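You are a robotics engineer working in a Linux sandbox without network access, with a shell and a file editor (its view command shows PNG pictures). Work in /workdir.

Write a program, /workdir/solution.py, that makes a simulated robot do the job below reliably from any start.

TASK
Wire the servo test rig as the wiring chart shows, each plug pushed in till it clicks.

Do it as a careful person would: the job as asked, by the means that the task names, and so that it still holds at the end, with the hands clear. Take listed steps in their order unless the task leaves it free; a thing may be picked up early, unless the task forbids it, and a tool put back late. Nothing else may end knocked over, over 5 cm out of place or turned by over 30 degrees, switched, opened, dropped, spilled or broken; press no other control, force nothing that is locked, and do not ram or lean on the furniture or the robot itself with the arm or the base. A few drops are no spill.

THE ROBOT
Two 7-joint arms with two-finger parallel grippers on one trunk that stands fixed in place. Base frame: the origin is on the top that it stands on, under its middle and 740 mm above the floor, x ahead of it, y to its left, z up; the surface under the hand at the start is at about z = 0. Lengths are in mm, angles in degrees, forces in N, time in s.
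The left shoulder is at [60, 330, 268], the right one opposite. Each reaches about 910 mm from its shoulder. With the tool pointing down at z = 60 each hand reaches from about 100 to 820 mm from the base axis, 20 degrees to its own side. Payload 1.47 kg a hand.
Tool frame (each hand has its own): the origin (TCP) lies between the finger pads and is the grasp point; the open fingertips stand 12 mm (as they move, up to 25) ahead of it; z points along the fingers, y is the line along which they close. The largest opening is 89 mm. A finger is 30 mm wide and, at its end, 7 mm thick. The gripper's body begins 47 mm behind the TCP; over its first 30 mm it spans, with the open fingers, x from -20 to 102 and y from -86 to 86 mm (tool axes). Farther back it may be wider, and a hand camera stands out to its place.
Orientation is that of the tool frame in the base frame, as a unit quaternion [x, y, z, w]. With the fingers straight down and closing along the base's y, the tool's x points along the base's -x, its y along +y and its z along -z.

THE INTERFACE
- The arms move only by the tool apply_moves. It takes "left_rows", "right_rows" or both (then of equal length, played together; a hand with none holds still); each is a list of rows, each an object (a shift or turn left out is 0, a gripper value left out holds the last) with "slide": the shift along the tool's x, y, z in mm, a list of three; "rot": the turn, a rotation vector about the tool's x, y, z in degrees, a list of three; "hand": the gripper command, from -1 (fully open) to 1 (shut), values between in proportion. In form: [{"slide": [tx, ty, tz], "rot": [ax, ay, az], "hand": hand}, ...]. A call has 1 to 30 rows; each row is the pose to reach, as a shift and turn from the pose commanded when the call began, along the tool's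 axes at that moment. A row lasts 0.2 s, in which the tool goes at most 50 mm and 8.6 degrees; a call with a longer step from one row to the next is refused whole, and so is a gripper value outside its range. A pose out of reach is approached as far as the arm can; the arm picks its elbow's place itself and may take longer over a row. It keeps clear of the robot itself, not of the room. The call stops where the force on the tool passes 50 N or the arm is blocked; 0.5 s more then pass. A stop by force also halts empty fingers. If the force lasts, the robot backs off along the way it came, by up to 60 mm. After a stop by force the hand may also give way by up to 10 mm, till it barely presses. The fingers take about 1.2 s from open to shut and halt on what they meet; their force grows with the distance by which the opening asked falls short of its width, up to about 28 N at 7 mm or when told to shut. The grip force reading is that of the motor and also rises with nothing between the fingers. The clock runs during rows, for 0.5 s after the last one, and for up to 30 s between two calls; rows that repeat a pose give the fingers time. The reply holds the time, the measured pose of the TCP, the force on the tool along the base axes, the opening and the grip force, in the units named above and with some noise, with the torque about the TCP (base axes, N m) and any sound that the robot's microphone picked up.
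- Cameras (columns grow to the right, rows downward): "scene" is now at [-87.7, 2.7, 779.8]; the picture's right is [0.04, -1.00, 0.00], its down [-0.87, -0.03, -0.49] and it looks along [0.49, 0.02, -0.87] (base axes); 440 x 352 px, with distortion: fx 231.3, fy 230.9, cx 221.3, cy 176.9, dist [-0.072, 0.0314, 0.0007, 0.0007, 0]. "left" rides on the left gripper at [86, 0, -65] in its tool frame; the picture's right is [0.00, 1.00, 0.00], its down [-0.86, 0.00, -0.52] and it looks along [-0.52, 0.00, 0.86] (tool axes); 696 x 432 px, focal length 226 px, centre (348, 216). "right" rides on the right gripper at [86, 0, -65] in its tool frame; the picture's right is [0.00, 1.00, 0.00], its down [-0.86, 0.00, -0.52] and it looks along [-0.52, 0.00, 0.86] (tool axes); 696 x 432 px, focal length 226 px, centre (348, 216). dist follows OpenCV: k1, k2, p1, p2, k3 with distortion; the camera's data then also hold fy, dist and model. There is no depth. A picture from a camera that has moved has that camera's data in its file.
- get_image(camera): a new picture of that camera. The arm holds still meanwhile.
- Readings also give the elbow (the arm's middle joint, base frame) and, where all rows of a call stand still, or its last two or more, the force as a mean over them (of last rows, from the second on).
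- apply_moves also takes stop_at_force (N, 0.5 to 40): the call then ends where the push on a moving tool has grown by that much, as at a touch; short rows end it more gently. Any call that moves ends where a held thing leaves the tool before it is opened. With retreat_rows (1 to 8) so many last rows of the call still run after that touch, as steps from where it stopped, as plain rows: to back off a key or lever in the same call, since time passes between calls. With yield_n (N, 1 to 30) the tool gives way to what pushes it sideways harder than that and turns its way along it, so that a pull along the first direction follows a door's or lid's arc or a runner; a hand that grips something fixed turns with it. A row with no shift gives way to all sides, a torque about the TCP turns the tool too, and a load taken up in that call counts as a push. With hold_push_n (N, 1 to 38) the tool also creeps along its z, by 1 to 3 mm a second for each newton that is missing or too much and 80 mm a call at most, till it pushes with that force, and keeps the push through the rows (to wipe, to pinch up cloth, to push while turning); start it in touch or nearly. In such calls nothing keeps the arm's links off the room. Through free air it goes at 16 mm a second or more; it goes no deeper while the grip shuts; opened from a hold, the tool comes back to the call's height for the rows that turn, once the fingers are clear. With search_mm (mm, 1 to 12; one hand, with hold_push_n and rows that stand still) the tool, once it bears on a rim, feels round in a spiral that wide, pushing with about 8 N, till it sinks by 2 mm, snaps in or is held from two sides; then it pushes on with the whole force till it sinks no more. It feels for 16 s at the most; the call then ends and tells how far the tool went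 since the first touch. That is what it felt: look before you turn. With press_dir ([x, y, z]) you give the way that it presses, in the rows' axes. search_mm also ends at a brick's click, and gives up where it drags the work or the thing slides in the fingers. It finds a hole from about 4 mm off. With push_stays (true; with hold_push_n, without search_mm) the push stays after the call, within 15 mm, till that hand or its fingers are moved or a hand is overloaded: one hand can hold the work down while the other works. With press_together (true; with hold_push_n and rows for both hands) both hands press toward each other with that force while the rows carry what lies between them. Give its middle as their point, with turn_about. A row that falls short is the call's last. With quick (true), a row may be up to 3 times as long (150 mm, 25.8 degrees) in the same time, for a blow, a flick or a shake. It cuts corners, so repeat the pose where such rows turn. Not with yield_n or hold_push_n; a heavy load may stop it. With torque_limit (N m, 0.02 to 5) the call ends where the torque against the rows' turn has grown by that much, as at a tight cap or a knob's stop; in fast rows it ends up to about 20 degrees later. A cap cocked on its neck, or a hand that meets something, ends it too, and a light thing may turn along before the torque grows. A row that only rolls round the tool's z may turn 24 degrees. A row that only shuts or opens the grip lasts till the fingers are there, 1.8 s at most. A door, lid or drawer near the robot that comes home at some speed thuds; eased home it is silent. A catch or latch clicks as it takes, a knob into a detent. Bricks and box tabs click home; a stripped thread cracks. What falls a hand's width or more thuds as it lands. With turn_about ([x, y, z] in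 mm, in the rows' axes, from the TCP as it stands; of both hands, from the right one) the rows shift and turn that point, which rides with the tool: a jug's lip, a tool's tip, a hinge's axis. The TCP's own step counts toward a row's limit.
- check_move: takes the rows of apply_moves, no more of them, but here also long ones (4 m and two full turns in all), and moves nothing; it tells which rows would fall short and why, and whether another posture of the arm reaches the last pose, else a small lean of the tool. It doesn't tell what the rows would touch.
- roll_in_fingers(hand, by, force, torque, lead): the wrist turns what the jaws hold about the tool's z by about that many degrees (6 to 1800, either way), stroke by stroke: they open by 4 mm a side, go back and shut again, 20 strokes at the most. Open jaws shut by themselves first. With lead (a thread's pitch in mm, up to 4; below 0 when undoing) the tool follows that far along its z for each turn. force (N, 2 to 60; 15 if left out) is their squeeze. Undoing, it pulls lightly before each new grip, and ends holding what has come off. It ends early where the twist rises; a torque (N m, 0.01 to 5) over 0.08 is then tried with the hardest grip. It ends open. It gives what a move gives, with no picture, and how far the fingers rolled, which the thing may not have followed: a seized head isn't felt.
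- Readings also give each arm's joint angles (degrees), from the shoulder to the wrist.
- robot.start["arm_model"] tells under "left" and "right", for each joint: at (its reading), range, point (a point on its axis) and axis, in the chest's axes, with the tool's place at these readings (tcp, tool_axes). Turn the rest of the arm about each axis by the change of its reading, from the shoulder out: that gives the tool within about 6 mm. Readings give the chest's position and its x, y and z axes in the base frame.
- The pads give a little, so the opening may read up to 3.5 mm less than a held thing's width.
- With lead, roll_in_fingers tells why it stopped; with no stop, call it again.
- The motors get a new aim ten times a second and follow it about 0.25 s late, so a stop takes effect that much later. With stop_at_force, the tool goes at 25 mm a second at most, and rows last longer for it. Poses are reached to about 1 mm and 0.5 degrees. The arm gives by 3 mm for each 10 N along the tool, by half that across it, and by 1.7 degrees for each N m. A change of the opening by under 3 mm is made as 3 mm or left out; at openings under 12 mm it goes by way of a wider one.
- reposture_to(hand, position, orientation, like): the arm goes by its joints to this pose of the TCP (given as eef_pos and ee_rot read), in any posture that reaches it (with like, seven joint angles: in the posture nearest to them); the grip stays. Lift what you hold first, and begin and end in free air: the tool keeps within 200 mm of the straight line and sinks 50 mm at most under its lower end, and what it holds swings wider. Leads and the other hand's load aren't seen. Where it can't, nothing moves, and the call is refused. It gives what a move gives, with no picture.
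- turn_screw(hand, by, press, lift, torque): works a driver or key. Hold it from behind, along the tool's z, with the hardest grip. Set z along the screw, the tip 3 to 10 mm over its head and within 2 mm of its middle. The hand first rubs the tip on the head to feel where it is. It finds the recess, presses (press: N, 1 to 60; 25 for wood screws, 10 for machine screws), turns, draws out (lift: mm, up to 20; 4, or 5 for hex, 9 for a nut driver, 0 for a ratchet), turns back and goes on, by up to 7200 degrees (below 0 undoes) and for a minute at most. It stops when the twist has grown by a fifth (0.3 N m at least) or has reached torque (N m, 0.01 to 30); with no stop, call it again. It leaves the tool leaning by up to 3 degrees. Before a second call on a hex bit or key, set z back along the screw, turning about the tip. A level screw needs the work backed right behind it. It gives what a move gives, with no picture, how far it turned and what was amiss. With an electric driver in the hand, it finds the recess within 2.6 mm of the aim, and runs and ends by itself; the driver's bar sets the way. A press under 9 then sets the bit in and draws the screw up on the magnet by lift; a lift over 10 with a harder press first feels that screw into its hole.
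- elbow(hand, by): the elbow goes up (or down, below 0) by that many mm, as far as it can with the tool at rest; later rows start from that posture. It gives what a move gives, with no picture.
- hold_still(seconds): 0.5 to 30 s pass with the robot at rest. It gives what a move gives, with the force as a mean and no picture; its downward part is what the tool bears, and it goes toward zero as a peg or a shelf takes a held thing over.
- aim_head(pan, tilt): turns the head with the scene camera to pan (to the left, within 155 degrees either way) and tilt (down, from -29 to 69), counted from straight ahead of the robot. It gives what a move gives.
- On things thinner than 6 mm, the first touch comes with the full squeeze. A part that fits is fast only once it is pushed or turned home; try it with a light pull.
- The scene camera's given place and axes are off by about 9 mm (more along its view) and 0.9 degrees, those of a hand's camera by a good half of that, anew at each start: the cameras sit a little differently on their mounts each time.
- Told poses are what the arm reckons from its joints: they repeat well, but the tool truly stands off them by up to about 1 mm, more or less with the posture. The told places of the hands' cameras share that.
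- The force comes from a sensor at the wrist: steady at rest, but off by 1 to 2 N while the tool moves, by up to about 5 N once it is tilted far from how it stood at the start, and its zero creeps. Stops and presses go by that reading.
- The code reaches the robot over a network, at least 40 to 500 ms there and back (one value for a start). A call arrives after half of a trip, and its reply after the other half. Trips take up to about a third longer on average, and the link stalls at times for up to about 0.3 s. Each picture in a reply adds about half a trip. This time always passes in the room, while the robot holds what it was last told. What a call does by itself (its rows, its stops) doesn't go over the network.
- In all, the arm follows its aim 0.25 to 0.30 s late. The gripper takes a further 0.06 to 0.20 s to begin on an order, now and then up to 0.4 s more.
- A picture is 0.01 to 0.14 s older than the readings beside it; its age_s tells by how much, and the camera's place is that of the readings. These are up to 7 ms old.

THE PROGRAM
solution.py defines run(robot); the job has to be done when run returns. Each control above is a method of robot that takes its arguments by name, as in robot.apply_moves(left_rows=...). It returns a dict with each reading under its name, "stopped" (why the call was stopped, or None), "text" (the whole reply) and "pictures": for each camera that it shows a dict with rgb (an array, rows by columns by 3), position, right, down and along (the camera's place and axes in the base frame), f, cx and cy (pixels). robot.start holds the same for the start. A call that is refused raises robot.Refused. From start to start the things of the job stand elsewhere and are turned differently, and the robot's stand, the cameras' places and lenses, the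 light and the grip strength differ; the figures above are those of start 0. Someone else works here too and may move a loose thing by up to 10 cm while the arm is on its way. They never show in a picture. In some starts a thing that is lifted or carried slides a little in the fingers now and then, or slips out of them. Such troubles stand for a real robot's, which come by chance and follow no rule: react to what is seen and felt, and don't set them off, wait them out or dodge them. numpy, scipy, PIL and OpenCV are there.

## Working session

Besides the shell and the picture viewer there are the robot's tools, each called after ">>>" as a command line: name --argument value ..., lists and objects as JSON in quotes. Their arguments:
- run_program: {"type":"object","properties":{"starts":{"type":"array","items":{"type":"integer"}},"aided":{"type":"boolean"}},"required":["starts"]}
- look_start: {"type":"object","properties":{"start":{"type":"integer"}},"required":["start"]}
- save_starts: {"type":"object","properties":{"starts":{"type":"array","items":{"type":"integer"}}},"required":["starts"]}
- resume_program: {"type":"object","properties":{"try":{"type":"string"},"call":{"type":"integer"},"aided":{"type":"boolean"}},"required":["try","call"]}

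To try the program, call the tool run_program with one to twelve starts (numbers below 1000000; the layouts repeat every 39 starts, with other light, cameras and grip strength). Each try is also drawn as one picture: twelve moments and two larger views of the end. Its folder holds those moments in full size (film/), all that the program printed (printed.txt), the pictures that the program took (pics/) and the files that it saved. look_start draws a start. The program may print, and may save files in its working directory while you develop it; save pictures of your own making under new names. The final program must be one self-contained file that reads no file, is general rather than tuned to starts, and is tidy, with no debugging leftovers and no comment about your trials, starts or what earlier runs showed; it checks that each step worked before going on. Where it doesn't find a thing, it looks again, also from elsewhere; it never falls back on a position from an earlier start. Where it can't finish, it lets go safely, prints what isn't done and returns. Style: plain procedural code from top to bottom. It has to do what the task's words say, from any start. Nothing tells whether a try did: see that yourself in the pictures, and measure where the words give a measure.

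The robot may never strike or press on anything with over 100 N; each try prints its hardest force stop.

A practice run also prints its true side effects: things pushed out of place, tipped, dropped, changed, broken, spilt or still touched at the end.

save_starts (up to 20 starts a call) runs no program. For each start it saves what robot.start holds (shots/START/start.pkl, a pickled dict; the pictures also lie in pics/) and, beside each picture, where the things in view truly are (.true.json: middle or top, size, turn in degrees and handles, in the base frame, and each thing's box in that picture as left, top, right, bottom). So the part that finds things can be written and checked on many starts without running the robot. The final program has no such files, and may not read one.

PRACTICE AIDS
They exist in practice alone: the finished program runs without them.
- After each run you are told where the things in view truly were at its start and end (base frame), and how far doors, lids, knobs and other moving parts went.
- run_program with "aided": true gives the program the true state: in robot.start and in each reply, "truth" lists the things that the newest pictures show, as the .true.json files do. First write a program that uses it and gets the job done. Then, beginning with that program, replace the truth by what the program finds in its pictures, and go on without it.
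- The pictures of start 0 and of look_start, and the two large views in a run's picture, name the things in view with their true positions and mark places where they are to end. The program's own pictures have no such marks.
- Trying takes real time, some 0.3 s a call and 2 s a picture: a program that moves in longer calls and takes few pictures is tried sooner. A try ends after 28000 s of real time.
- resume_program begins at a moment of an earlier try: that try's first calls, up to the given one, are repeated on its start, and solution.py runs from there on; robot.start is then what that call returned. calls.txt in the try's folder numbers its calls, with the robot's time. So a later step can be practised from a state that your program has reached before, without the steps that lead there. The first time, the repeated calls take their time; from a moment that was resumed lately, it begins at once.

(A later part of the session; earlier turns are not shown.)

```bash
cd /workdir; cat src/35_cal.py src/40_map.py src/45_leads.py
```

```text
def calibrate(hand):
    """Find the rig with this hand's camera, and that camera's mount from several views of the sockets."""
    side = SIDE[hand]
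    fingers(hand, 89)
    for place, height in (([300, side * 60], 300), ([260, 0], 360), ([340, side * 160], 380)):
        if not travel(hand, np.array(place), height, 0):
            continue
        rough = rigs[OTHER[hand]] if rigs else find_rig(look(hand))
        if rough is None:
            rough = find_rig(robot.get_image(camera="scene")["pictures"]["scene"])
        if rough is None:
            continue
        pictures = []
        for back, left, level, yaw, pitch in CALIBRATION_VIEWS:
            glide(hand, [[*by_rig(rough, back, side * left), level, rough[2] + side * yaw, pitch]])
            pictures.append(look(hand))
        glide(hand, [[*by_rig(rough, 110, side * 60), TRAVEL_HEIGHT, rough[2]]])
        fit = fit_rig(pictures, rough)
        if fit is not None:
            mounts[hand], rigs[hand] = fit
            return
    raise Unfinished(f"the {hand} camera does not find the rig's sockets")


# ---------------------------------------------------------------- seeing the leads


def unhidden(picture):
    """Mask of the part of a hand's picture that its own gripper leaves free."""
    mask = np.zeros(picture["rgb"].shape[:2], np.uint8)
    mask[3:-3, 3:-3] = 1
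    half = picture["opening"] / 2
    tip = 28 - half / 4
    for side in (-1, 1):
        finger = [(x, side * y, z) for x in (-19, 19)
                  for y, z in ((half - 4, tip), (half + 11, tip), (half - 4, tip - 40), (half + 20, tip - 20))]
        links = [(x, side * y, z) for x in (-22, 24)
                 for y, z in ((half - 4, tip - 26), (half + 28, tip - 26), (0, -40), (100, -40), (0, -60), (100, -60))]
        for corners in (finger, links):
            pixels = project(picture, picture["tcp"] + np.array(corners) @ picture["tool"].T)
            cv2.fillConvexPoly(mask, cv2.convexHull(np.clip(pixels, -3000, 3000).astype(np.int32)), 0)
    return mask.astype(np.float32)


def map_table(pictures):
    """Join hand pictures into a top view at 1 px a mm that tells how much of each pixel has each lead colour."""
    feet = np.array([picture["tcp"][:2] for picture in pictures])
    corner = np.array([40.0, np.floor(feet[:, 1].min()) - 300])
    points = plane([*corner, MAP_LEVEL], [1, 0, 0], [0, 1, 0], 540, int(np.ptp(feet[:, 1])) + 600)
    rig = rigs["right"]
    back, left = from_rig(rig, points)
    area = (left < WORK_AREA[0]) & (left > WORK_AREA[1]) & ((back > 2) | (left < -RIG_HALF_LENGTH - 40))
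    area &= (points[..., 0] > 85) & (points[..., 0] < rig[0] + 70)
    for hand in HANDS:
        area &= np.linalg.norm(points[..., :2] - SHOULDER[hand], axis=2) > 72
    image, source, nearest = np.ones(points.shape, np.float32), np.zeros(area.shape, int), np.full(area.shape, np.inf)
    for number, picture in enumerate(pictures):
        distance = np.linalg.norm(points - picture["position"], axis=2)
        seen = area & (resample(picture, points, unhidden(picture)) > 0.99) & (distance < 2 * picture["position"][2])
        if seen.sum() < 5000:
            continue
        view = resample(picture, points)
        view /= np.median(view[seen], axis=0)
        grey = view.mean(2)
        bare = (seen & (np.ptp(view, axis=2) < 0.15 * grey) & (grey > 0.6)).astype(np.float32)
        light = (cv2.blur(grey * bare, (45, 45)) + 0.01) / (cv2.blur(bare, (45, 45)) + 0.01)
        better = seen & (distance < nearest)
        image[better], source[better], nearest[better] = (view / light[..., None])[better], number, distance[better]
    red, green, blue = image.transpose(2, 0, 1)
    brightest = np.maximum(image.max(2), 0.55)
    yellow = np.clip(((green - blue) / brightest - 0.04) / 0.52, 0, 1)
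    shares = {"yellow": yellow, "red": np.clip(((red - green) / brightest - 0.04 - 0.2 * yellow) / 0.62, 0, 1)}
    coloured = cv2.GaussianBlur(yellow + shares["red"], (0, 0), 1)
    shares["black"] = np.clip((0.78 - image.max(2)) / 0.3, 0, 1) * np.clip(1.5 - 4 * coloured, 0, 1)
    shares["image"] = image  # DEV
    return {"corner": corner, "cameras": [picture["position"] for picture in pictures], "source": source,
            "seen": np.isfinite(nearest), **shares}


def read_map(table, layer, points):
    """The values of a map's layer at table points; zero outside the map."""
    index = (np.asarray(points) - table["corner"]).astype(np.float32)
    flat = index.reshape(-1, 2)
    return map_coordinates(layer, flat.T, order=1, output=np.float32).reshape(index.shape[:-1])


def on_map(eye, points):
    """Where points above the table appear in a map, seen from the eye."""
    points = np.asarray(points, float)
    return eye[:2] + (points[..., :2] - eye[:2]) * (eye[2] - MAP_LEVEL) / (eye[2] - points[..., 2:])


def eye_on(table, point):
    """The place of the camera that the map has this point from."""
    index = np.clip(point[:2] - table["corner"], 0, np.array(table["seen"].shape) - 1).astype(int)
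    return table["cameras"][table["source"][tuple(index)]]


def plug_patterns(eye, centre, heading):
    """Weights for a plug as seen from the eye: plus inside its outline and minus round it; and along its cable."""
    axes = np.array([[*toward(heading), 0], [*toward(heading + 90), 0], [0, 0, 1]])
    body = [(a * PLUG_LENGTH / 2, b * PLUG_WIDTH / 2, z) for a in (-1, 1) for b in (-1, 1) for z in (1, PLUG_HEIGHT - 1)]
    boot = [(-back, b * radius, PLUG_HEIGHT / 2) for back, radius in ((PLUG_LENGTH / 2, 4), (BOOT_END, 2.4)) for b in (-1, 1)]
    cable = [(-back, b * 1.5, PLUG_HEIGHT / 2) for back in (BOOT_END + 4, BOOT_END + 18) for b in (-1, 1)]
    shapes = []
    for corners in (body, boot, cable):
        outline = on_map(eye, np.r_[centre, 0] + np.array(corners) @ axes) - centre
        hull = cv2.convexHull(np.round(outline[:, ::-1] * 4 + 177.5).astype(np.int32))
        shape = cv2.fillConvexPoly(np.zeros((356, 356), np.uint8), hull, 255)
        shapes.append(cv2.resize(shape, (89, 89), interpolation=cv2.INTER_AREA).astype(np.float32) / 255)
    inside = np.maximum(shapes[0], shapes[1])
    around = cv2.dilate(inside, cv2.getStructuringElement(cv2.MORPH_ELLIPSE, (9, 9))) - inside
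    return inside / inside.sum() - around / around.sum(), shapes[2] / shapes[2].sum()


def find_plugs(table, colour):
    """The plugs of a colour that lie on the table in full view: middle of the body, heading and quality of the fit."""
    share = np.pad(cv2.GaussianBlur(table[colour], (0, 0), 0.8), 55)
    solid, thick = np.clip((share - 0.4) / 0.4, 0, 1), cv2.dilate(np.clip(share / 0.6, 0, 1), np.ones((3, 3)))
    cores = cv2.GaussianBlur(cv2.erode(solid, np.ones((5, 5))), (0, 0), 4)
    plugs = []
    while cores.max() > 0.5 and len(plugs) < 8:
        row, column = np.unravel_index(cores.argmax(), cores.shape)
        cv2.circle(cores, (int(column), int(row)), 13, 0, -1)
        window = np.s_[row - 55:row + 56, column - 55:column + 56]
        centre = table["corner"] + [row - 55, column - 55]
        eye, heading = eye_on(table, centre), 0
        for trials, cable_weight in ((np.arange(0, 360, 8), 0.2), (np.arange(-8, 9), 0.03)):
            patterns = [plug_patterns(eye, centre, heading + turn) for turn in trials]
            fits = [cv2.matchTemplate(solid[window], body, cv2.TM_CCORR)
                    + cable_weight * cv2.matchTemplate(thick[window], cable, cv2.TM_CCORR) for body, cable in patterns]
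            best = int(np.argmax([fit.max() for fit in fits]))
            heading += trials[best]
        spot = peak(fits[best])
        if spot is None or fits[best].max() < 0.55:
            continue
        place = centre + spot - 11
        corners = [[*(place + a * 13 * toward(heading) + b * 9 * toward(heading + 90)), 10] for a in (-1, 1) for b in (-1, 1)]
        if read_map(table, table["seen"], on_map(eye, corners)).min() > 0.5 and all(np.linalg.norm(place - plug["place"]) > 12 for plug in plugs):
            plugs.append({"colour": colour, "place": place, "heading": wrap(heading), "quality": fits[best].max(),
                          "cable end": on_map(eye, [*(place - BOOT_END * toward(heading)), PLUG_HEIGHT / 2])})
    return plugs


def cable_ways(table, colour, point, direction, length):
    """Follow a cable in steps of 5 mm. Yields the length so far and the likely ways with their last directions and costs."""
    others = np.max([table[other] for other in HOLE if other != colour], axis=0)
    own = np.clip(cv2.GaussianBlur(table[colour], (0, 0), 1.5) / 0.7, 0, 1)
    own[cv2.morphologyEx(own, cv2.MORPH_OPEN, np.ones((9, 9))) > 0.8] = 0.55
    likeness = np.maximum(own, 0.55 * np.maximum(others, ~table["seen"]))
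    turns = np.array([-50, -34, -24, -16, -10, -5, 0, 5, 10, 16, 24, 34, 50])
    ways, angles, costs = point[None, None], np.array([float(direction)]), np.zeros(1)
    for covered in np.arange(5, length + 1, 5):
        parents = np.repeat(np.arange(len(angles)), len(turns))
        angles, costs = (angles[:, None] + turns).ravel(), (costs[:, None] + (turns / 32) ** 2).ravel()
        moves = 5 * toward(angles).T
        tips = ways[parents, -1] + moves
        costs += 2 - read_map(table, likeness, tips) - read_map(table, likeness, tips - moves / 2)
        order = np.argsort(costs)
        cells = tips[order] // 2 @ [1e6, 1e3] + angles[order] // 10
        keep = order[np.sort(np.unique(cells, return_index=True)[1])[:500]]
        ways, angles, costs = np.concatenate([ways[parents[keep]], tips[keep, None]], 1), angles[keep], costs[keep]
        yield covered, ways, angles, costs


def follow_cable(table, colour, point, direction, length):
    """The likeliest way of this length."""
    *_, (_, ways, _, _) = cable_ways(table, colour, point, direction, length)
    return ways[0]


def trace_cable(table, start, goals):
    """Follow the cable that leaves a plug. For each of the goal plugs: the best way there and its cost."""
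    best = [(np.inf, None)] * len(goals)
    for length, ways, angles, costs in cable_ways(table, start["colour"], start["cable end"], start["heading"] + 180, CABLE_LENGTH + 65):
        for k, goal in enumerate(goals):
            slack = 30 if "socket" in goal else 12
            totals = (costs + (np.linalg.norm(ways[:, -1] - goal["cable end"], axis=1) / 5) ** 2
                      + (wrap(angles - goal["heading"]) / 30) ** 2 + ((length - CABLE_LENGTH) / slack) ** 2)
            if totals.min() < best[k][0]:
                best[k] = (totals.min(), ways[totals.argmin()])
    return best


def bend(cable):
    """How far a cable turns to the left along its way."""
    return wrap(np.diff(yaw_of(np.diff(cable, axis=0).T))).sum()


def make_lead(table, colour, plugs, cable):
    """A lead as the map shows it. Its outline has points all along its cable, then round its loose plugs."""
    edges = [plug["place"] + along * toward(plug["heading"]) + across * toward(plug["heading"] + 90)
             for plug in plugs if "place" in plug for along in range(-15, 30, 5) for across in (-6, 6)]
    return {"table": table, "colour": colour, "plugs": plugs, "cable": cable, "outline": np.vstack([cable, *edges])}


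def find_leads(table, colour, fixed_ends=()):
    """Pair up the plugs of a colour by their cables.

    A loose lead runs from its left plug to its right one, a half plugged one from its loose plug on.
    """
    loose = find_plugs(table, colour)
    ends = loose + list(fixed_ends)
    links = {}
    for i, plug in enumerate(loose[:len(ends) - 1]):
        for j, (cost, way) in enumerate(trace_cable(table, plug, ends[i + 1:]), i + 1):
            if cost < WORST_TRACE:
                links[i, j] = (cost, way)
    choices = [[]] + [[a] for a in links] + [[a, b] for a in links for b in links if a < b and len(set(a + b)) == 4]
    leads = []
    for i, j in min(choices, key=lambda pairs: sum(links[pair][0] - WORST_TRACE for pair in pairs)):
        order = -1 if j < len(loose) and bend(links[i, j][1][14:-14]) < 0 else 1
        leads.append(make_lead(table, colour, [ends[i], ends[j]][::order], links[i, j][1][::order]))
        leads[-1]["cost"] = links[i, j][0]  # DEV
    return leads


def socket_end(table, name):
    """The end of a lead that sits in this socket."""
    start = np.r_[by_rig(rigs["right"], 55, SOCKETS[name][0]), SOCKET_HEIGHT - 2]
    return {"colour": SOCKETS[name][1], "socket": name, "heading": rigs["right"][2],
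            "cable end": on_map(eye_on(table, start), start)}


def plugged_cables(table, colour):
    """The ways of the cables of a colour that have both their ends plugged in."""
    return [trace_cable(table, socket_end(table, first), [socket_end(table, second)])[0][1]
            for first, second in CHART if SOCKETS[first][1] == colour and {first, second} <= seated]


def find_stray(table, colour, known):
    """A lead that cannot be traced: the middle of the largest cable that is not at the known points, and spare plugs."""
    rest = (table[colour] > 0.35).astype(np.uint8)
    for row, column in (point - table["corner"] for points in known for point in points):
        cv2.circle(rest, (int(column), int(row)), 8, 0, -1)
    labels = cv2.connectedComponents(cv2.dilate(rest, np.ones((15, 15))))[1]
    part = (labels == np.bincount(labels.ravel(), rest.ravel()).argmax()).astype(np.uint8)
    rest &= part
    if rest.sum() < 500:
        return None
    reached, ahead = cv2.erode(rest, np.ones((7, 7))), rest
    for _ in range(130):
        reached = cv2.dilate(reached, np.ones((3, 3))) & part
        if (rest > reached).any():
            ahead = rest > reached
    points, ahead = np.argwhere(rest) + table["corner"], np.argwhere(ahead) + table["corner"]
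    near = points[np.linalg.norm(points - ahead[cdist(ahead, [ahead.mean(0)]).argmin()], axis=1) < 7]
    middle = near.mean(0)
    along = yaw_of(np.linalg.svd(near - middle)[2][0])
    back, forth = (follow_cable(table, colour, middle, direction, 90) for direction in (along + 180, along))
    spare = [plug for plug in find_plugs(table, colour) if all(cdist([plug["place"]], other).min() > 10 for other in known)]
    spare.sort(key=lambda plug: cdist([plug["place"]], points).min())
    stray = make_lead(table, colour, sorted(spare[:2], key=lambda plug: -plug["place"][1]), np.vstack([back[:0:-1], forth]))
    return dict(stray, outline=np.vstack([points[::10], stray["outline"][len(stray["cable"]):]]))


def left_of(lead):
    return from_rig(rigs["right"], lead["outline"].mean(0))[1]


def hand_for(left):
    return "left" if by_rig(rigs["right"], 0, left)[1] > 0 else "right"


def view(left, back=205):
    """A picture of the table at this place along the rig."""
    hand = hand_for(left)
    place = by_rig(rigs[hand], back, left)
    away = place - SHOULDER[hand]
    place[0] += max(0, np.sqrt(max(0, 215 ** 2 - away[1] ** 2)) - away[0])
    travel(hand, place, TRAVEL_HEIGHT, arm_room(hand, [(place, 0)])[1])
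    fingers(hand, 89)
    return look(hand)


def survey(shift):
    stations = SURVEY[::-1] if "right" in parked else SURVEY
    return map_table([view(left + shift) for left in stations])


def find_loose_leads(lines):
    """The leads for these lines of the chart, none of them plugged yet. Of two alike the left one comes first."""
    colours = [SOCKETS[CHART[line][0]][1] for line in lines]
    for shift in (0, -40, 60, 25):
        table = survey(shift)
        found = {colour: find_leads(table, colour) for colour in set(colours)}
        say('survey', {c: [round(l["cost"]) for l in found[c]] for c in found})
        for colour, leads in found.items():
            while shift and len(leads) < colours.count(colour):
                stray = find_stray(table, colour, [lead["outline"] for lead in leads] + plugged_cables(table, colour))
                if stray is None:
                    break
                leads.append(stray)
            leads.sort(key=left_of)
        leads = {line: found[colour].pop() for line, colour in zip(lines, colours) if found[colour]}
        if len(leads) == len(lines) or (shift and lines[0] in leads):
            return leads
    raise Unfinished(f"no loose {colours[0]} lead is to be seen")


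def find_half_plugged(name, left):
    """The lead that hangs from this socket, its loose end expected near left. It has no plugs if that end is unclear."""
    colour = SOCKETS[name][1]
    for station in (left, SOCKETS[name][0], None):
        table = survey(50) if station is None else map_table([view(station)])
        end = socket_end(table, name)
        for lead in find_leads(table, colour, [end]):
            if lead["plugs"][1] is end:
                say('tail', round(lead["cost"]))
                return lead
    return make_lead(table, colour, [], follow_cable(table, colour, end["cable end"], end["heading"] + 180, CABLE_LENGTH - 10)[::-1])


def plug_gaps(names):
    """For neighbouring sockets: how far each one's plug stands out of its seat, or None where there is no plug."""
    left = np.mean([SOCKETS[name][0] for name in names])
    picture = view(left, back=10)
    table, rig, backs, gaps = map_table([picture]), rigs[hand_for(left)], np.arange(20, 50, 0.5), {}
    for name in names:
        points = [[[*by_rig(rig, back, SOCKETS[name][0] + across), SOCKET_HEIGHT] for across in (-6, 6)] for back in backs]
        body = read_map(table, table[SOCKETS[name][1]], on_map(picture["position"], np.reshape(points, (-1, 3))))
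        body = body.reshape(-1, 2).min(1)
        end = np.cumsum(body - 0.5).argmax()
        gaps[name] = backs[end] - PLUG_LENGTH - 1 if body[:12].mean() > 0.6 and end < len(backs) - 1 else None
    say('gaps', gaps)
    return gaps
```

```bash
cd /workdir; cat src/50_handle.py
```

```text
# ---------------------------------------------------------------- handling the leads


def off_rig(points):
    """How far the nearest of the points lies in front of the rig or beyond its ends."""
    back, left = from_rig(rigs["right"], points)
    return np.maximum(back, abs(left) - RIG_HALF_LENGTH).min()


def rig_clearance(place, yaw):
    """The gap between the rig and the gripper's body when the fingers are down on the table."""
    return off_rig([place + ahead * toward(yaw) + side * half * toward(yaw + 90)
                    for ahead, half in ((20, 62), (20, 30), (-20, 62), (-105, 45)) for side in (-1, 1)])


def finger_clearance(place, yaw, obstacles):
    """The gap between the obstacles and the fingers when they come down round a cable."""
    offsets = obstacles - place
    return np.maximum(abs(offsets @ toward(yaw)) - 17, abs(offsets @ toward(yaw + 90)) - 16).min()


def misses_at(place):
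    return sum(np.linalg.norm(place - miss) < 12 for miss in missed)


def lower(hand, place, yaw, height):
    """Bring the open fingers down to this height or gently onto the table, unless they meet something on the way."""
    brisk = max(height, TOUCH_HEIGHT + 3)
    if glide(hand, [[*place, height + 50, yaw]]) and glide(hand, [[*place, brisk, yaw]], step=20, stop_at_force=5) and brisk > height:
        glide(hand, [[*place, height, yaw]], step=0.7, stop_at_force=4)
    return np.linalg.norm(pose(hand)[0][:2] - place) < 4 and pose(hand)[0][2] < max(height + 1.8, TOUCH_HEIGHT + 1.4)


def rest_shape(apex, heading):
    """Points and directions along a relaxed lead, 5 mm apart, from the nose of its left plug to that of the right."""
    directions = heading + 270 + np.clip(np.arange(-42, 43) * 7.2, -90, 90)
    points = np.cumsum(5 * toward(directions).T, axis=0)
    return points - points[42] + apex, directions


def laying_arc(goal, heading, hang):
    """The tool's way down with a hanging lead. It keeps the lead taut, so that the plugs trail and fall flat."""
    arc = [(1.03, 1.37), (1.02, 0.95), (0.63, 0.93), (0.41, 0.78), (0.17, 0.51), (0.04, 0.3), (0, (TOUCH_HEIGHT + 4) / hang)]
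    return np.array([[*(goal + hang * ahead * toward(heading)), hang * height] for ahead, height in arc])


def plugging_room(place, heading, name):
    """For the hand that can best take a plug from here to a socket: its room, the hand and the turns to add to its yaw."""
    front, place = by_rig(rigs["right"], 50, SOCKETS[name][0]), place - GRASP_BACK * toward(heading)
    options = {hand: arm_room(hand, [(place, heading), (front, 0)]) for hand in HANDS}
    hand = max(HANDS, key=lambda hand: min(options[hand][0], 30) - np.linalg.norm(front - SHOULDER[hand]) / 100)
    return min(options[hand][0], rig_clearance(place, heading) - 3), hand, options[hand][1]


def leading_end(left, names):
    """Which end of a lead lying so far left pulls the other after it on the way to its socket: 0 is the left one."""
    return int(left > np.mean([SOCKETS[name][0] for name in names]))


def spot_margin(apex, heading, obstacles, names):
    """The least room that a lead laid out here has to the obstacles, the rig, the robot and the table's ends.

    If it is to go into the named sockets next, the room that the arm has for that counts too.
    """
    points = rest_shape(apex, heading)[0]
    swept = np.vstack([points, points[[0, -1]] + 25 * toward(heading)])
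    backs, lefts = from_rig(rigs["right"], swept)
    margins = [cdist(swept, obstacles).min(), off_rig(swept), backs.min() + 65, lefts.min() - WORK_AREA[1] - 15, WORK_AREA[0] - lefts.max() - 15]
    margins += [rig_clearance(points[end], heading) + 25 for end in (0, -1)]
    margins += [np.linalg.norm(apex - SHOULDER[hand]) - 170 for hand in HANDS]
    if names:
        end = leading_end(lefts.mean(), names)
        margins.append(2 * plugging_room(points[-end] - 25 * toward(heading), heading, names[end])[0])
    return min(margins)


def free_spot(hand, home, obstacles, names):
    """Score, apex and heading of the best clear spot for a lead, as near its home as this hand gets."""
    spots = [(abs(off) / 10 + 15 * (abs(off) > 90) + abs(heading + 5) / 5 + abs(back - 200) / 50, by_rig(rigs["right"], back, home + off), heading)
             for off, back, heading in product(range(-750, 751, 15), range(180, 300, 15), range(-45, 46, 10))]
    best = (-np.inf, None, None)
    for cost, apex, heading in sorted(spots, key=lambda spot: spot[0]):
        if 40 - cost > best[0] and arm_room(hand, [(point, heading + 90) for point in laying_arc(apex, heading, HANG + 50)[::6]])[0] > 3:
            best = max(best, (min(40, spot_margin(apex, heading, obstacles, names)) - cost, apex, heading), key=lambda spot: spot[0])
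    return best


def pinch_at(hand, lead, index, yaw):
    """Take a point of the cable between the fingertips. A close look from over it tells how high it is off the table."""
    fingers(hand, 14)
    table, eye = map_table([look(hand)]), eye_on(lead["table"], lead["cable"][index])
    share, options = cv2.GaussianBlur(table[lead["colour"]], (0, 0), 1.5) / 0.7, []
    for height, offset in product(range(3, 80, 3), np.arange(-8, 8.1, 0.5)):
        piece = eye[:2] + (lead["cable"][index - 3:index + 4] - eye[:2]) * (eye[2] - height) / (eye[2] - MAP_LEVEL)
        piece = np.c_[piece + offset * toward(yaw + 90), [height] * 7]
        match = read_map(table, share, on_map(table["cameras"][0], piece)).mean()
        options.append((match - abs(offset) / 40 - height / 150, match, piece.mean(0)))
    _, match, point = max(options, key=lambda option: option[0])
    say('close', round(float(match), 2), np.round(point - [*lead["cable"][index], 0], 1))
    if match < 0.5:
        return False
    if lower(hand, point[:2], yaw, max(TOUCH_HEIGHT - 2.5, point[2] + 5)) and 0.6 < fingers(hand, 0) < 4.8:
        return True
    let_go(hand, 14)
    return False


def pinch(lead, plans, obstacles):
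    """Pinch a lead's cable by the best of several plans.

    A plan gives a hand, a point of the cable, the last part of that point's way, the cable's direction there and a cost.
    Returns the hand and that way with the tool's yaw, or None.
    """
    cable, options = lead["cable"], []
    for hand, index, way, direction, cost in plans:
        place, along = cable[index], yaw_of(cable[index + 3] - cable[index - 3])
        others = np.vstack([obstacles, np.delete(lead["outline"], np.s_[max(0, index - 8):min(len(cable), index + 9)], axis=0)])
        cost += 200 * max(0, 0.5 - read_map(lead["table"], lead["table"][lead["colour"]], cable[index - 1:index + 2]).mean())
        cost += 35 * misses_at(place) ** 2 + np.interp(finger_clearance(place, along, others), [-4, 0, 6], [120, 18, 0])
        for yaw in (along, wrap(along + 180)):
            last = yaw + wrap(direction - along)
            room, turns = arm_room(hand, [(place, yaw), (np.r_[place, way[0][2]], yaw), (way[0], last), (way[-1], last)])
            if room > 0 and rig_clearance(place, yaw) > 0:
                score = min(room, 15) + 4 * min(rig_clearance(place, yaw) - 5, 0) - cost
                options.append((score, hand, index, yaw + turns, [[*point, last + turns] for point in way]))
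    for score, hand, index, yaw, way in sorted(options, key=lambda option: -option[0])[:8]:
        say('pinch', lead["colour"], round(score), hand, index - len(cable) // 2, np.round(cable[index]), round(yaw), np.round(way[-1][:2]), round(way[-1][3]))
        if travel(hand, cable[index], HOVER_HEIGHT, yaw) and can_follow(hand, [[*cable[index], TOUCH_HEIGHT, yaw]]):
            if pinch_at(hand, lead, index, yaw):
                return hand, way
            missed.append(cable[index])
            break
    return None


def holds_cable(hand):
    return state[hand + "_gripper_width"] > 0.6


def let_go(hand, opening):
    fingers(hand, opening)
    to_height(hand, max(HOVER_HEIGHT, pose(hand)[0][2] + 70))


def move_lead(lead, home, obstacles, names):
    """Lift a loose lead by its cable, as near the middle as can be, and lay it out again at its home or on the way there.

    It goes straight up first, so that leads lying across it slide off. It must not hang long: the fingertips hold
    the cable at their very edge.
    """
    middle, plans = len(lead["cable"]) // 2, []
    span = min(18, middle - 4)
    for hand in HANDS:
        score, apex, heading = free_spot(hand, home, obstacles, names)
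        say('free', hand, round(score), apex, heading)
        for off in range(-span, span + 1) if score > -np.inf else ():
            goal = apex - 4 * abs(off) * toward(heading) - 1.5 * off * toward(heading + 90)
            arc = laying_arc([max(goal[0], 140), goal[1]], heading, HANG + 5 * abs(off))
            if off_rig(arc[0]) > 5:
                plans.append((hand, middle + off, arc, heading - 90 + 2.5 * off, off ** 2 / 10 - score))
    held = pinch(lead, plans, obstacles)
    if held is None:
        return
    hand, down = held
    place, yaw, lane = pose(hand)[0][:2], tool_angles[hand][0], rigs[hand][0] - 140
    across = [[lane, place[1] + np.clip(down[0][1] - place[1], -80, 80), down[0][2], yaw], [lane, *down[0][1:]], down[0]]
    legs = ([[*place, down[0][2], yaw]], 3.2), (across, 6), (down[1:], 3.2)
    if not all(holds_cable(hand) and sweep(hand, way, pace) for way, pace in legs):
        put_down(hand, [lane, pose(hand)[0][1]], tool_angles[hand][0])
    let_go(hand, 20)


def draw_end(lead, fixed, name, back):
    """Draw the loose end of a lead that sits in the socket fixed to a clear place in front of the socket name."""
    rig, cable = rigs["right"], lead["cable"]
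    side = np.sign(SOCKETS[name][0] - SOCKETS[fixed][0])
    points, directions = rest_shape(by_rig(rig, back, SOCKETS[name][0] - 30 * side), rig[2])
    points, directions = (points[9:], directions[9:]) if side > 0 else (points[:-9][::-1], directions[:-9][::-1] + 180)
    anchor, plans = by_rig(rig, 40, SOCKETS[fixed][0]), []
    for hand, index in product(HANDS, range(5, len(cable) - 22, 2)):
        reach = points[index] - anchor
        goal = anchor + reach * min(1, 0.85 * (CABLE_LENGTH - 5 * index) / np.linalg.norm(reach))
        plans.append((hand, index, np.array([[*goal, CARRY_HEIGHT - 15], [*goal, TOUCH_HEIGHT + 6]]), directions[index], index))
    held = pinch(lead, plans, anchor[None])
    if held is not None:
        hand, way = held
        to_height(hand, CARRY_HEIGHT)
        sweep(hand, way)
        let_go(hand, 20)


def grasp(hand, plug, yaw):
    """Take a plug from above by its sides, after a close look at it. True if the fingers have it and nothing else."""
    if not travel(hand, plug["place"] - GRASP_BACK * toward(yaw), HOVER_HEIGHT, yaw):
        return False
    fingers(hand, 28)
    close = [other for other in find_plugs(map_table([look(hand)]), plug["colour"])
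             if np.linalg.norm(other["place"] - plug["place"]) < 16 and abs(wrap(other["heading"] - yaw)) < 30]
    if not close:
        return False
    yaw += wrap(close[0]["heading"] - yaw)
    if lower(hand, close[0]["place"] - GRASP_BACK * toward(yaw), yaw, GRASP_HEIGHT) and 12 < fingers(hand, 0) < 18.6:
        return True
    let_go(hand, 28)
    return False


def holds_plug(hand):
    return state[hand + "_gripper_width"] > 12


def before_socket(hand, name, gap, yaw, pitch, above=0):
    """The tool's pose that has the tip of the held plug so far in front of a socket."""
    left, colour = SOCKETS[name]
    tip = np.array([-(GRASP_BACK + PLUG_LENGTH / 2 + NOSE[colour]), 0, GRASP_HEIGHT - PLUG_HEIGHT / 2])
    return [*(np.r_[by_rig(rigs[hand], gap, left), SOCKET_HEIGHT + above] - orient(yaw, pitch) @ tip), yaw, pitch]


def carry(hand, name, yaw):
    """Lift the held plug and take it over the other leads to the front of a socket.

    Where the last joint would be near its end, turning too far and back leans the elbow to the side that frees
    that joint. Lowered on that side, the elbow stays calm during the push.
    """
    place, held_yaw = pose(hand)[0][:2], tool_angles[hand][0]
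    front = np.array(before_socket(hand, name, 28, yaw, 0)[:2])
    inward = place + min(20, np.linalg.norm(front - place)) * toward(yaw_of(front - place))
    turned = twist(hand, front, yaw)
    extra = SIDE[hand] * np.clip(turned - np.clip(turned, 25, 335), -20, min(20, 398 - turned))
    way = [[*place, 45, held_yaw], [*inward, CARRY_HEIGHT, held_yaw], [min(inward[0], front[0]), inward[1], CARRY_HEIGHT, held_yaw],
           [*front, CARRY_HEIGHT, yaw + extra], [*front, CARRY_HEIGHT, yaw]]
    if not glide(hand, way, step=25):
        return False
    if not 15 < turned < 345 and state[hand + "_elbow"][2] > LEANING_ELBOW + 10:
        note(robot.elbow(hand=hand, by=LEANING_ELBOW - state[hand + "_elbow"][2]))
        say('elbow', round(turned), round(extra), state[hand + "_elbow"])
    return holds_plug(hand)


def press(hand, yaw):
    """Push the held plug toward the rig, feeling for the hole. True if it clicks."""
    sounds = len(heard)
    note(robot.apply_moves(**{hand + "_rows": [{}] * 5}, hold_push_n=22, search_mm=4,
                           press_dir=(pose(hand)[1].T @ [*toward(yaw), 0]).tolist()))
    return any("snap" in sound for sound in heard[sounds:])


def push_in(hand, name, yaw):
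    """Push the held plug in till it clicks. The push tips the hand forward, so it begins leaning back."""
    for pitch in (5, 1, 10):
        way = [before_socket(hand, name, gap, yaw, pitch, above) for gap, above in ((20, 6), (10, 0), (4, 0))]
        if not (glide(hand, way[:1], step=15) and holds_plug(hand)):  # DEV
            return False  # DEV
        look(hand)  # DEV
        if not (glide(hand, way, step=15) and holds_plug(hand)):
            return False
        if press(hand, yaw):
            return True
        glide(hand, [[*(pose(hand)[0] - [*(22 * toward(yaw)), 0]), *tool_angles[hand]]], step=8)
    return False


def put_down(hand, place, yaw):
    """Set what the fingers still hold down on the table."""
    if holds_cable(hand):
        to_height(hand, max(CARRY_HEIGHT, pose(hand)[0][2]))
        glide(hand, [[*place, pose(hand)[0][2], yaw]])
        glide(hand, [[*place, GRASP_HEIGHT + 3, yaw]], step=20, stop_at_force=4)


def on_its_side(hand, plug):
    """Whether the held plug was taken by its broad faces and won't go in like that. The red ones have round tips."""
    return plug["colour"] != "red" and state[hand + "_gripper_width"] < (PLUG_WIDTH + PLUG_HEIGHT) / 2


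def roll_over(hand, plug, place, yaw, roll):
    """Tip a plug that was taken lying on its side onto a broad face at this place, and take it again. True if it is held."""
    along = orient(yaw, 0, roll)[:, 2]
    tipped = np.r_[place, 17.5] - (GRASP_HEIGHT - PLUG_WIDTH / 2) * along
    to_height(hand, CARRY_HEIGHT)
    if glide(hand, [[*place, CARRY_HEIGHT, yaw], [*tipped[:2], CARRY_HEIGHT, yaw, 0, roll], [*tipped[:2], tipped[2] + 8, yaw, 0, roll]], step=25):
        glide(hand, [[*tipped, yaw, 0, roll]], step=1, stop_at_force=4)
    fingers(hand, PLUG_HEIGHT + 6)
    glide(hand, [[*(pose(hand)[0] - 40 * along), *tool_angles[hand]]], step=5)
    glide(hand, [[*pose(hand)[0][:2], HOVER_HEIGHT, *tool_angles[hand]], [*place, HOVER_HEIGHT, yaw]])
    return grasp(hand, dict(plug, place=place + GRASP_BACK * toward(yaw)), yaw)
```

```bash
cd /workdir; cat src/60_job.py; cat dev.py; ls
```

```text
# ---------------------------------------------------------------- the job


def in_the_way(leads, line):
    """Whether this line's lead lies where the loop of an earlier line goes, or between such a lead and its sockets."""
    back, left = from_rig(rigs["right"], leads[line]["outline"])
    return (any(((back < 180) & (left > SOCKETS[second][0] - 25)).any() for _, second in CHART[:line])
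            or any(left_of(leads[line]) > left_of(other) for earlier, other in leads.items() if earlier < line))


def lay_out(leads, line, shift=0, names=()):
    others = [lead["outline"] for other, lead in leads.items() if other != line]
    loops = [by_rig(rigs["right"], back, SOCKETS[name][0]) for name in seated for back in range(40, 190, 10)]
    move_lead(leads[line], HOMES[line] + shift, np.vstack([*others, *loops, *SHOULDER.values()]), names)


def clear_ways(lines):
    """Lay aside every lead that would get in the way of an earlier one. Returns where the leads then lie."""
    leads = find_loose_leads(lines)
    while blocking := [line for line in leads if laid_aside.count(line) < 7 and in_the_way(leads, line)]:
        lay_out(leads, blocking[-1])
        laid_aside.append(blocking[-1])
        leads = find_loose_leads(lines)
    return leads


def can_plug(plug, heading, name):
    return plugging_room(plug["place"], heading, name)[0] > 0 and not misses_at(plug["place"])


def plug_in(plug, heading, name):
    """Take a plug from the table and plug it in, turning it from heading to the socket's direction."""
    _, hand, turns = plugging_room(plug["place"], heading, name)
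    say('plug_in', name, np.round(plug["place"]), round(heading), 0, hand, 'clear', rig_clearance(plug["place"] - GRASP_BACK * toward(heading), heading))
    yaw, aside = rigs[hand][2] + turns, by_rig(rigs[hand], 110, SOCKETS[name][0])
    if not grasp(hand, plug, heading + turns):
        missed.append(plug["place"])
        return
    for roll in (55 * SIDE[hand], -55 * SIDE[hand]):
        if on_its_side(hand, plug) and not roll_over(hand, plug, aside, yaw, roll):
            return
    taken = pose(hand)[0][:2], tool_angles[hand][0]
    if on_its_side(hand, plug) or not carry(hand, name, yaw):
        put_down(hand, *taken)
    elif push_in(hand, name, yaw):
        seated.add(name)
    else:
        put_down(hand, aside, yaw)
    let_go(hand, 28)


def press_again(name, gap):
    """Take a plug where it sits in its socket and push it home."""
    hand = hand_for(SOCKETS[name][0])
    place = by_rig(rigs[hand], gap + PLUG_LENGTH / 2 + GRASP_BACK, SOCKETS[name][0])
    yaw = rigs[hand][2] + arm_room(hand, [(place, 0)])[1]
    if travel(hand, place, TRAVEL_HEIGHT, yaw):
        fingers(hand, 28)
        if lower(hand, place, yaw, GRASP_HEIGHT + SOCKET_HEIGHT - PLUG_HEIGHT / 2) and fingers(hand, 0) > 12:
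            if press(hand, yaw) or gap < 2:
                seated.add(name)
        let_go(hand, 28)


def check_line(line):
    """Look at a line's sockets, push home what is not quite in and forget what has come out."""
    for name, gap in plug_gaps(CHART[line]).items():
        if gap is None or gap > 4:
            seated.discard(name)
        if gap is not None and name not in seated:
            press_again(name, gap)


def first_end(line, tries):
    """Plug in one end of the loose lead, or lay the lead out for that. Returns where the other end will then be."""
    names, leads = CHART[line], clear_ways(range(line, len(CHART)))
    lead, middle = leads[line], (SOCKETS[names[0]][0] + SOCKETS[names[1]][0]) / 2
    ends = [(plug, plug["heading"], name) for plug, name in zip(lead["plugs"], names)]
    if leading_end(left_of(lead), names):
        ends.reverse()
    ends = [end for end in ends[:1 if tries < 4 else 2] if can_plug(*end)]
    twisted = abs(bend(lead["cable"]) - 180) > 80
    if ends and tries % 4 < 3 and not (twisted and tries < 2):
        plug_in(*ends[0])
    else:
        lay_out(leads, line, (0, 0, 120, -100)[tries % 4], names)
    return middle + np.clip(left_of(lead) - middle, -120, 120)


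def second_end(line, tries, left):
    """Plug in the loose end of the half plugged lead, which is expected near left."""
    fixed, name = CHART[line] if CHART[line][0] in seated else CHART[line][::-1]
    lead = find_half_plugged(fixed, left)
    outward = 45 * np.sign(SOCKETS[name][0] - SOCKETS[fixed][0])
    end = (lead["plugs"][0], outward + wrap(lead["plugs"][0]["heading"] - outward), name) if lead["plugs"] else None
    if end and tries % 4 < 3 and can_plug(*end):
        plug_in(*end)
    else:
        draw_end(lead, fixed, name, (240, 275, 215)[tries % 3])


def wire(line):
    """Plug both ends of a line's lead in."""
    names, tries = set(CHART[line]), [0, 0]
    left = np.mean([SOCKETS[name][0] for name in names])
    while (done := len(names & seated)) < 2:
        if tries[done] == 12:
            raise Unfinished("no plug goes into " + " or ".join(sorted(names - seated)))
        if done:
            second_end(line, tries[done], left)
        else:
            left = first_end(line, tries[done])
        tries[done] += 1
        if done or not names & seated:
            check_line(line)


def run(given):
    global robot
    robot = given
    note(robot.start)
    try:
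        for hand in HANDS:
            calibrate(hand)
        for _ in range(3):
            for line in range(len(CHART)):
                wire(line)
            for line in reversed(range(len(CHART))):
                check_line(line)
            if len(seated) == len(SOCKETS):
                break
    except (Unfinished, robot.Refused) as reason:
        print("Stopped:", reason)
        for hand in HANDS:
            fingers(hand, 28)
    for hand in HANDS:
        park(hand)
    missing = [name for name in SOCKETS if name not in seated]
    print("Not plugged: " + ", ".join(missing) if missing else "All ten plugs have clicked home.")

# ======== development wrapper
import pickle, time, traceback, builtins
_OUT=open('log.txt','w'); LOG=[]; TAG=['']
def say(*a): builtins.print(*a,file=_OUT,flush=True)
def print(*a):
    say('##',*a); builtins.print(*a)
_STD=['time','chest','head','left_','right_','left joints','right joints','stops so far']
class Spy:
    def __init__(s,r): s.r=r; s.start=r.start; s.Refused=r.Refused; s.n=0
    def __getattr__(s,name):
        f=getattr(s.r,name)
        def g(**kw):
            import sys
            fr=sys._getframe(1); names=[]
            while fr and len(names)<4 and fr.f_code.co_name!='run': names+=[fr.f_code.co_name]*(fr.f_code.co_name[0]!='<'); fr=fr.f_back
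            where='<'.join(names); s.n+=1
            if s.n==1400: raise Unfinished('development limit on calls')
            try: r=f(**kw)
            except s.Refused as e:
                say(s.n,where,name,"REFUSED",str(e)[:200],str(kw)[:400]); raise
            if name=='get_image':
                c=kw['camera']; p=dict(r['pictures'][c]); p['rgb']=cv2.imencode('.png',p['rgb'])[1]
                LOG.append(dict(tag=where,cam=c,pic=p,state={k:v for k,v in state.items() if k not in('pictures','arm_model','truth')},truth=r.get('truth'),mount=mounts.get(c),rigs=dict(rigs),n=s.n))
                say(s.n,where,'PIC',len(LOG)-1,c)
            elif name=='check_move': say(s.n,where,'check',r['text'][:160])
            elif name!='hold_still' or 'heard' in r['text']:
                h=kw.get('hand') or ('left' if 'left_rows' in kw else 'right')
                extra=[l[:150].split('; the commanded')[0].replace('the %s tool went since the first touch: '%h,'').replace('stopped in row 5 (%s hand): it sank and bears again, or is held from two sides'%h,'sank') for l in r['text'].split('\n') if not any(l.startswith(x) for x in _STD)]
                R=Rotation.from_quat(r[h+'_ee_rot']).as_matrix()
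                say(s.n,where,h[0],*r[h+'_eef_pos'],'yaw %d'%yaw_of(-R[:,0])+(' pitch %.1f'%np.degrees(np.arcsin(-R[2,0])) if abs(R[2,0])>0.012 else ''),'F',*r[h+'_wrist_force'],'w',r[h+'_gripper_width'],r[h+'_grip_force'],'j',*np.round(r[h+'_joint angles']).astype(int)[[0,2,6]],'t',r['time'],('ELBOW %s'%r[h+'_elbow'] if r[h+'_elbow'][2]<400 else ''),extra or '')
            return r
        return g
_run=run
def run(r):
    try: _run(Spy(r))
    except Exception:
        say(traceback.format_exc()); builtins.print(traceback.format_exc()[-600:])
    finally: pickle.dump(LOG,open('log.pkl','wb'))
__pycache__
base.py
base2.py
dev.py
ed.py
ev.py
evs.sh
ex1.py
ex10.py
ex11.py
ex12.py
ex2.py
ex3.py
ex4.py
ex5.py
ex6.py
ex7.py
ex8.py
ex9.py
exc.py
exr.py
lg.sh
mk.sh
mot.py
off.py
pics
regress.py
runs
sheet.py
shots
solution.py
src
start0
tmp
tools.py
```

```bash
cd /workdir; ls runs | tail -30; ls runs/*2204*/ runs/*2204*/film 2>/dev/null | head -40; cat evs.sh
```

```text
041_start1123
041_start1125
041_start1126
041_start1127
041_start1129
041_start1151
041_start1159
042_start1159
043_start1159
044_start1159
045_start1159
046_start1159
047_start1122
048_start1122
049_start2145
049_start2154
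049_start2160
049_start2165
049_start2175
049_start2177
049_start2178
049_start2183
050_start2184
050_start2204
050_start2212
050_start2214
050_start2216
050_start2217
050_start2222
050_start2243
runs/050_start2204/:
calls.txt
film
film.png
log.pkl
log.txt
pics
printed.txt
solution.py

runs/050_start2204/film:
00_0s.png
01_38s.png
02_94s.png
03_139s.png
04_191s.png
05_272s.png
06_421s.png
07_588s.png
08_726s.png
09_849s.png
10_1050s.png
11_1176s.png
#!/bin/bash
# story without the plain successful pushes
python3 /workdir/ev.py "$1" | grep -v -E '^  [a-z]+ [A-Z]+ \[[^]]*\] h-?[0-9]+ [lr] c[0-9]+ @[0-9]+ ok (S[0-9]+ \([0-9,]+\) )?$' | cut -c1-${2:-220}
```

View /workdir/start0/pics/000_scene.png

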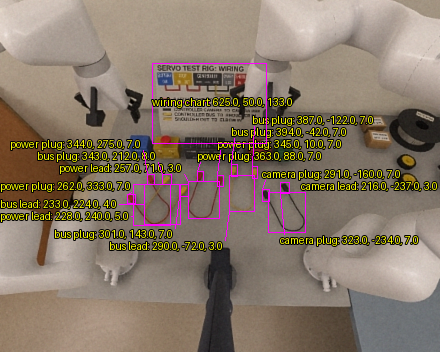

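View /workdir/runs/050_start2204/film.png

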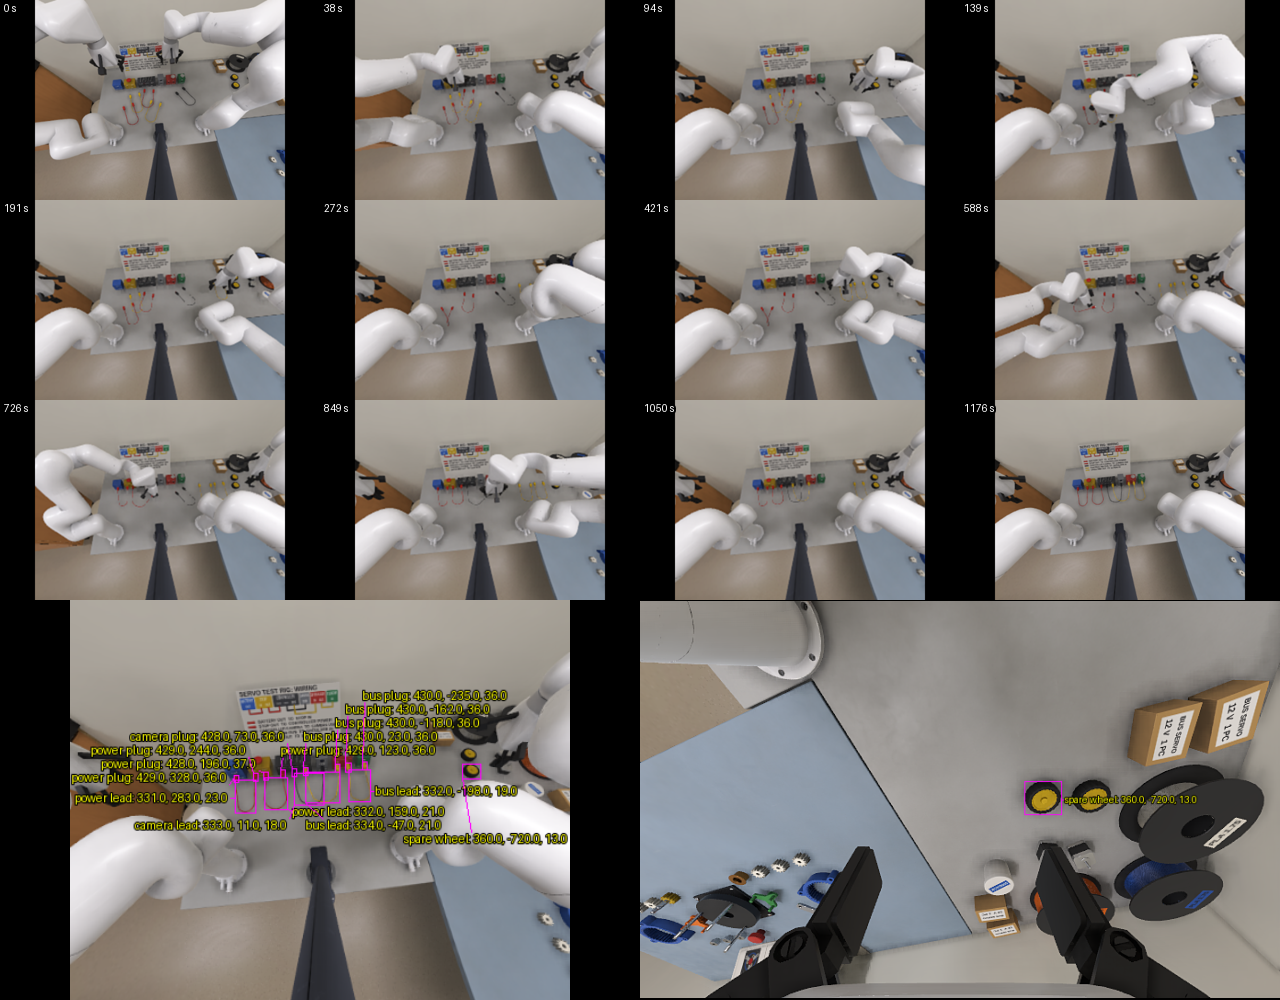

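```bash
cd /workdir; ./evs.sh '050_start2204'; cat tmp/v8.py; grep -n 'PIC' runs/050_start2204/log.txt | tail -12
```

```text
== 050_start2204
S19 (5,4) 
  pinch yellow 53 right 0 [121 75] -116 [ 247 -565] -95 @24 S26 (5,8) 
  pinch yellow 42 right 1 [207 151] -257 [ 243 -431] -272 @31 S33 (4,6) S39 (4,5) gapsNone,None@45 S46 (4,6) S52 (4,5) gapsNone,None@58 S59 (4,4) S65 (4,5) 
  battery OUT [249 288] h25 l c153 @70 WIDTH#314:13.9 ok 
  ## All ten plugs have clicked home.
exec(open('/workdir/off.py').read())
ims=[]
for a in sys.argv[1:]:
    r,ii=a.split(':'); L=getlog(r)
    for i in ii.split(','):
        im=np.ascontiguousarray(L[int(i)]['pic']['rgb'][::-1,::-1]); cv2.putText(im,r+':'+i+' '+L[int(i)]['tag'][5:22],(5,20),0,0.6,(0,255,255),2); ims.append(im)
tools.save('tmp/v8.png',tools.grid(ims,2))
510:588 look<view<survey<find_loose_leads PIC 118 left
517:594 look<grasp<plug_in<first_end PIC 119 right
524:602 look<push_in<plug_in<first_end PIC 120 right
533:612 look<view<find_half_plugged<second_end PIC 121 right
539:617 look<grasp<plug_in<second_end PIC 122 right
545:624 look<push_in<plug_in<second_end PIC 123 right
554:634 look<view<plug_gaps<check_line PIC 124 right
558:638 look<view<plug_gaps<check_line PIC 125 right
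561:641 look<view<plug_gaps<check_line PIC 126 right
567:647 look<view<plug_gaps<check_line PIC 127 left
571:651 look<view<plug_gaps<check_line PIC 128 left
575:655 look<view<plug_gaps<check_line PIC 129 left
```

```bash
cd /workdir; python3 tmp/v8.py 050_start2204:129,128,127,124
```

```text
(no output)
```

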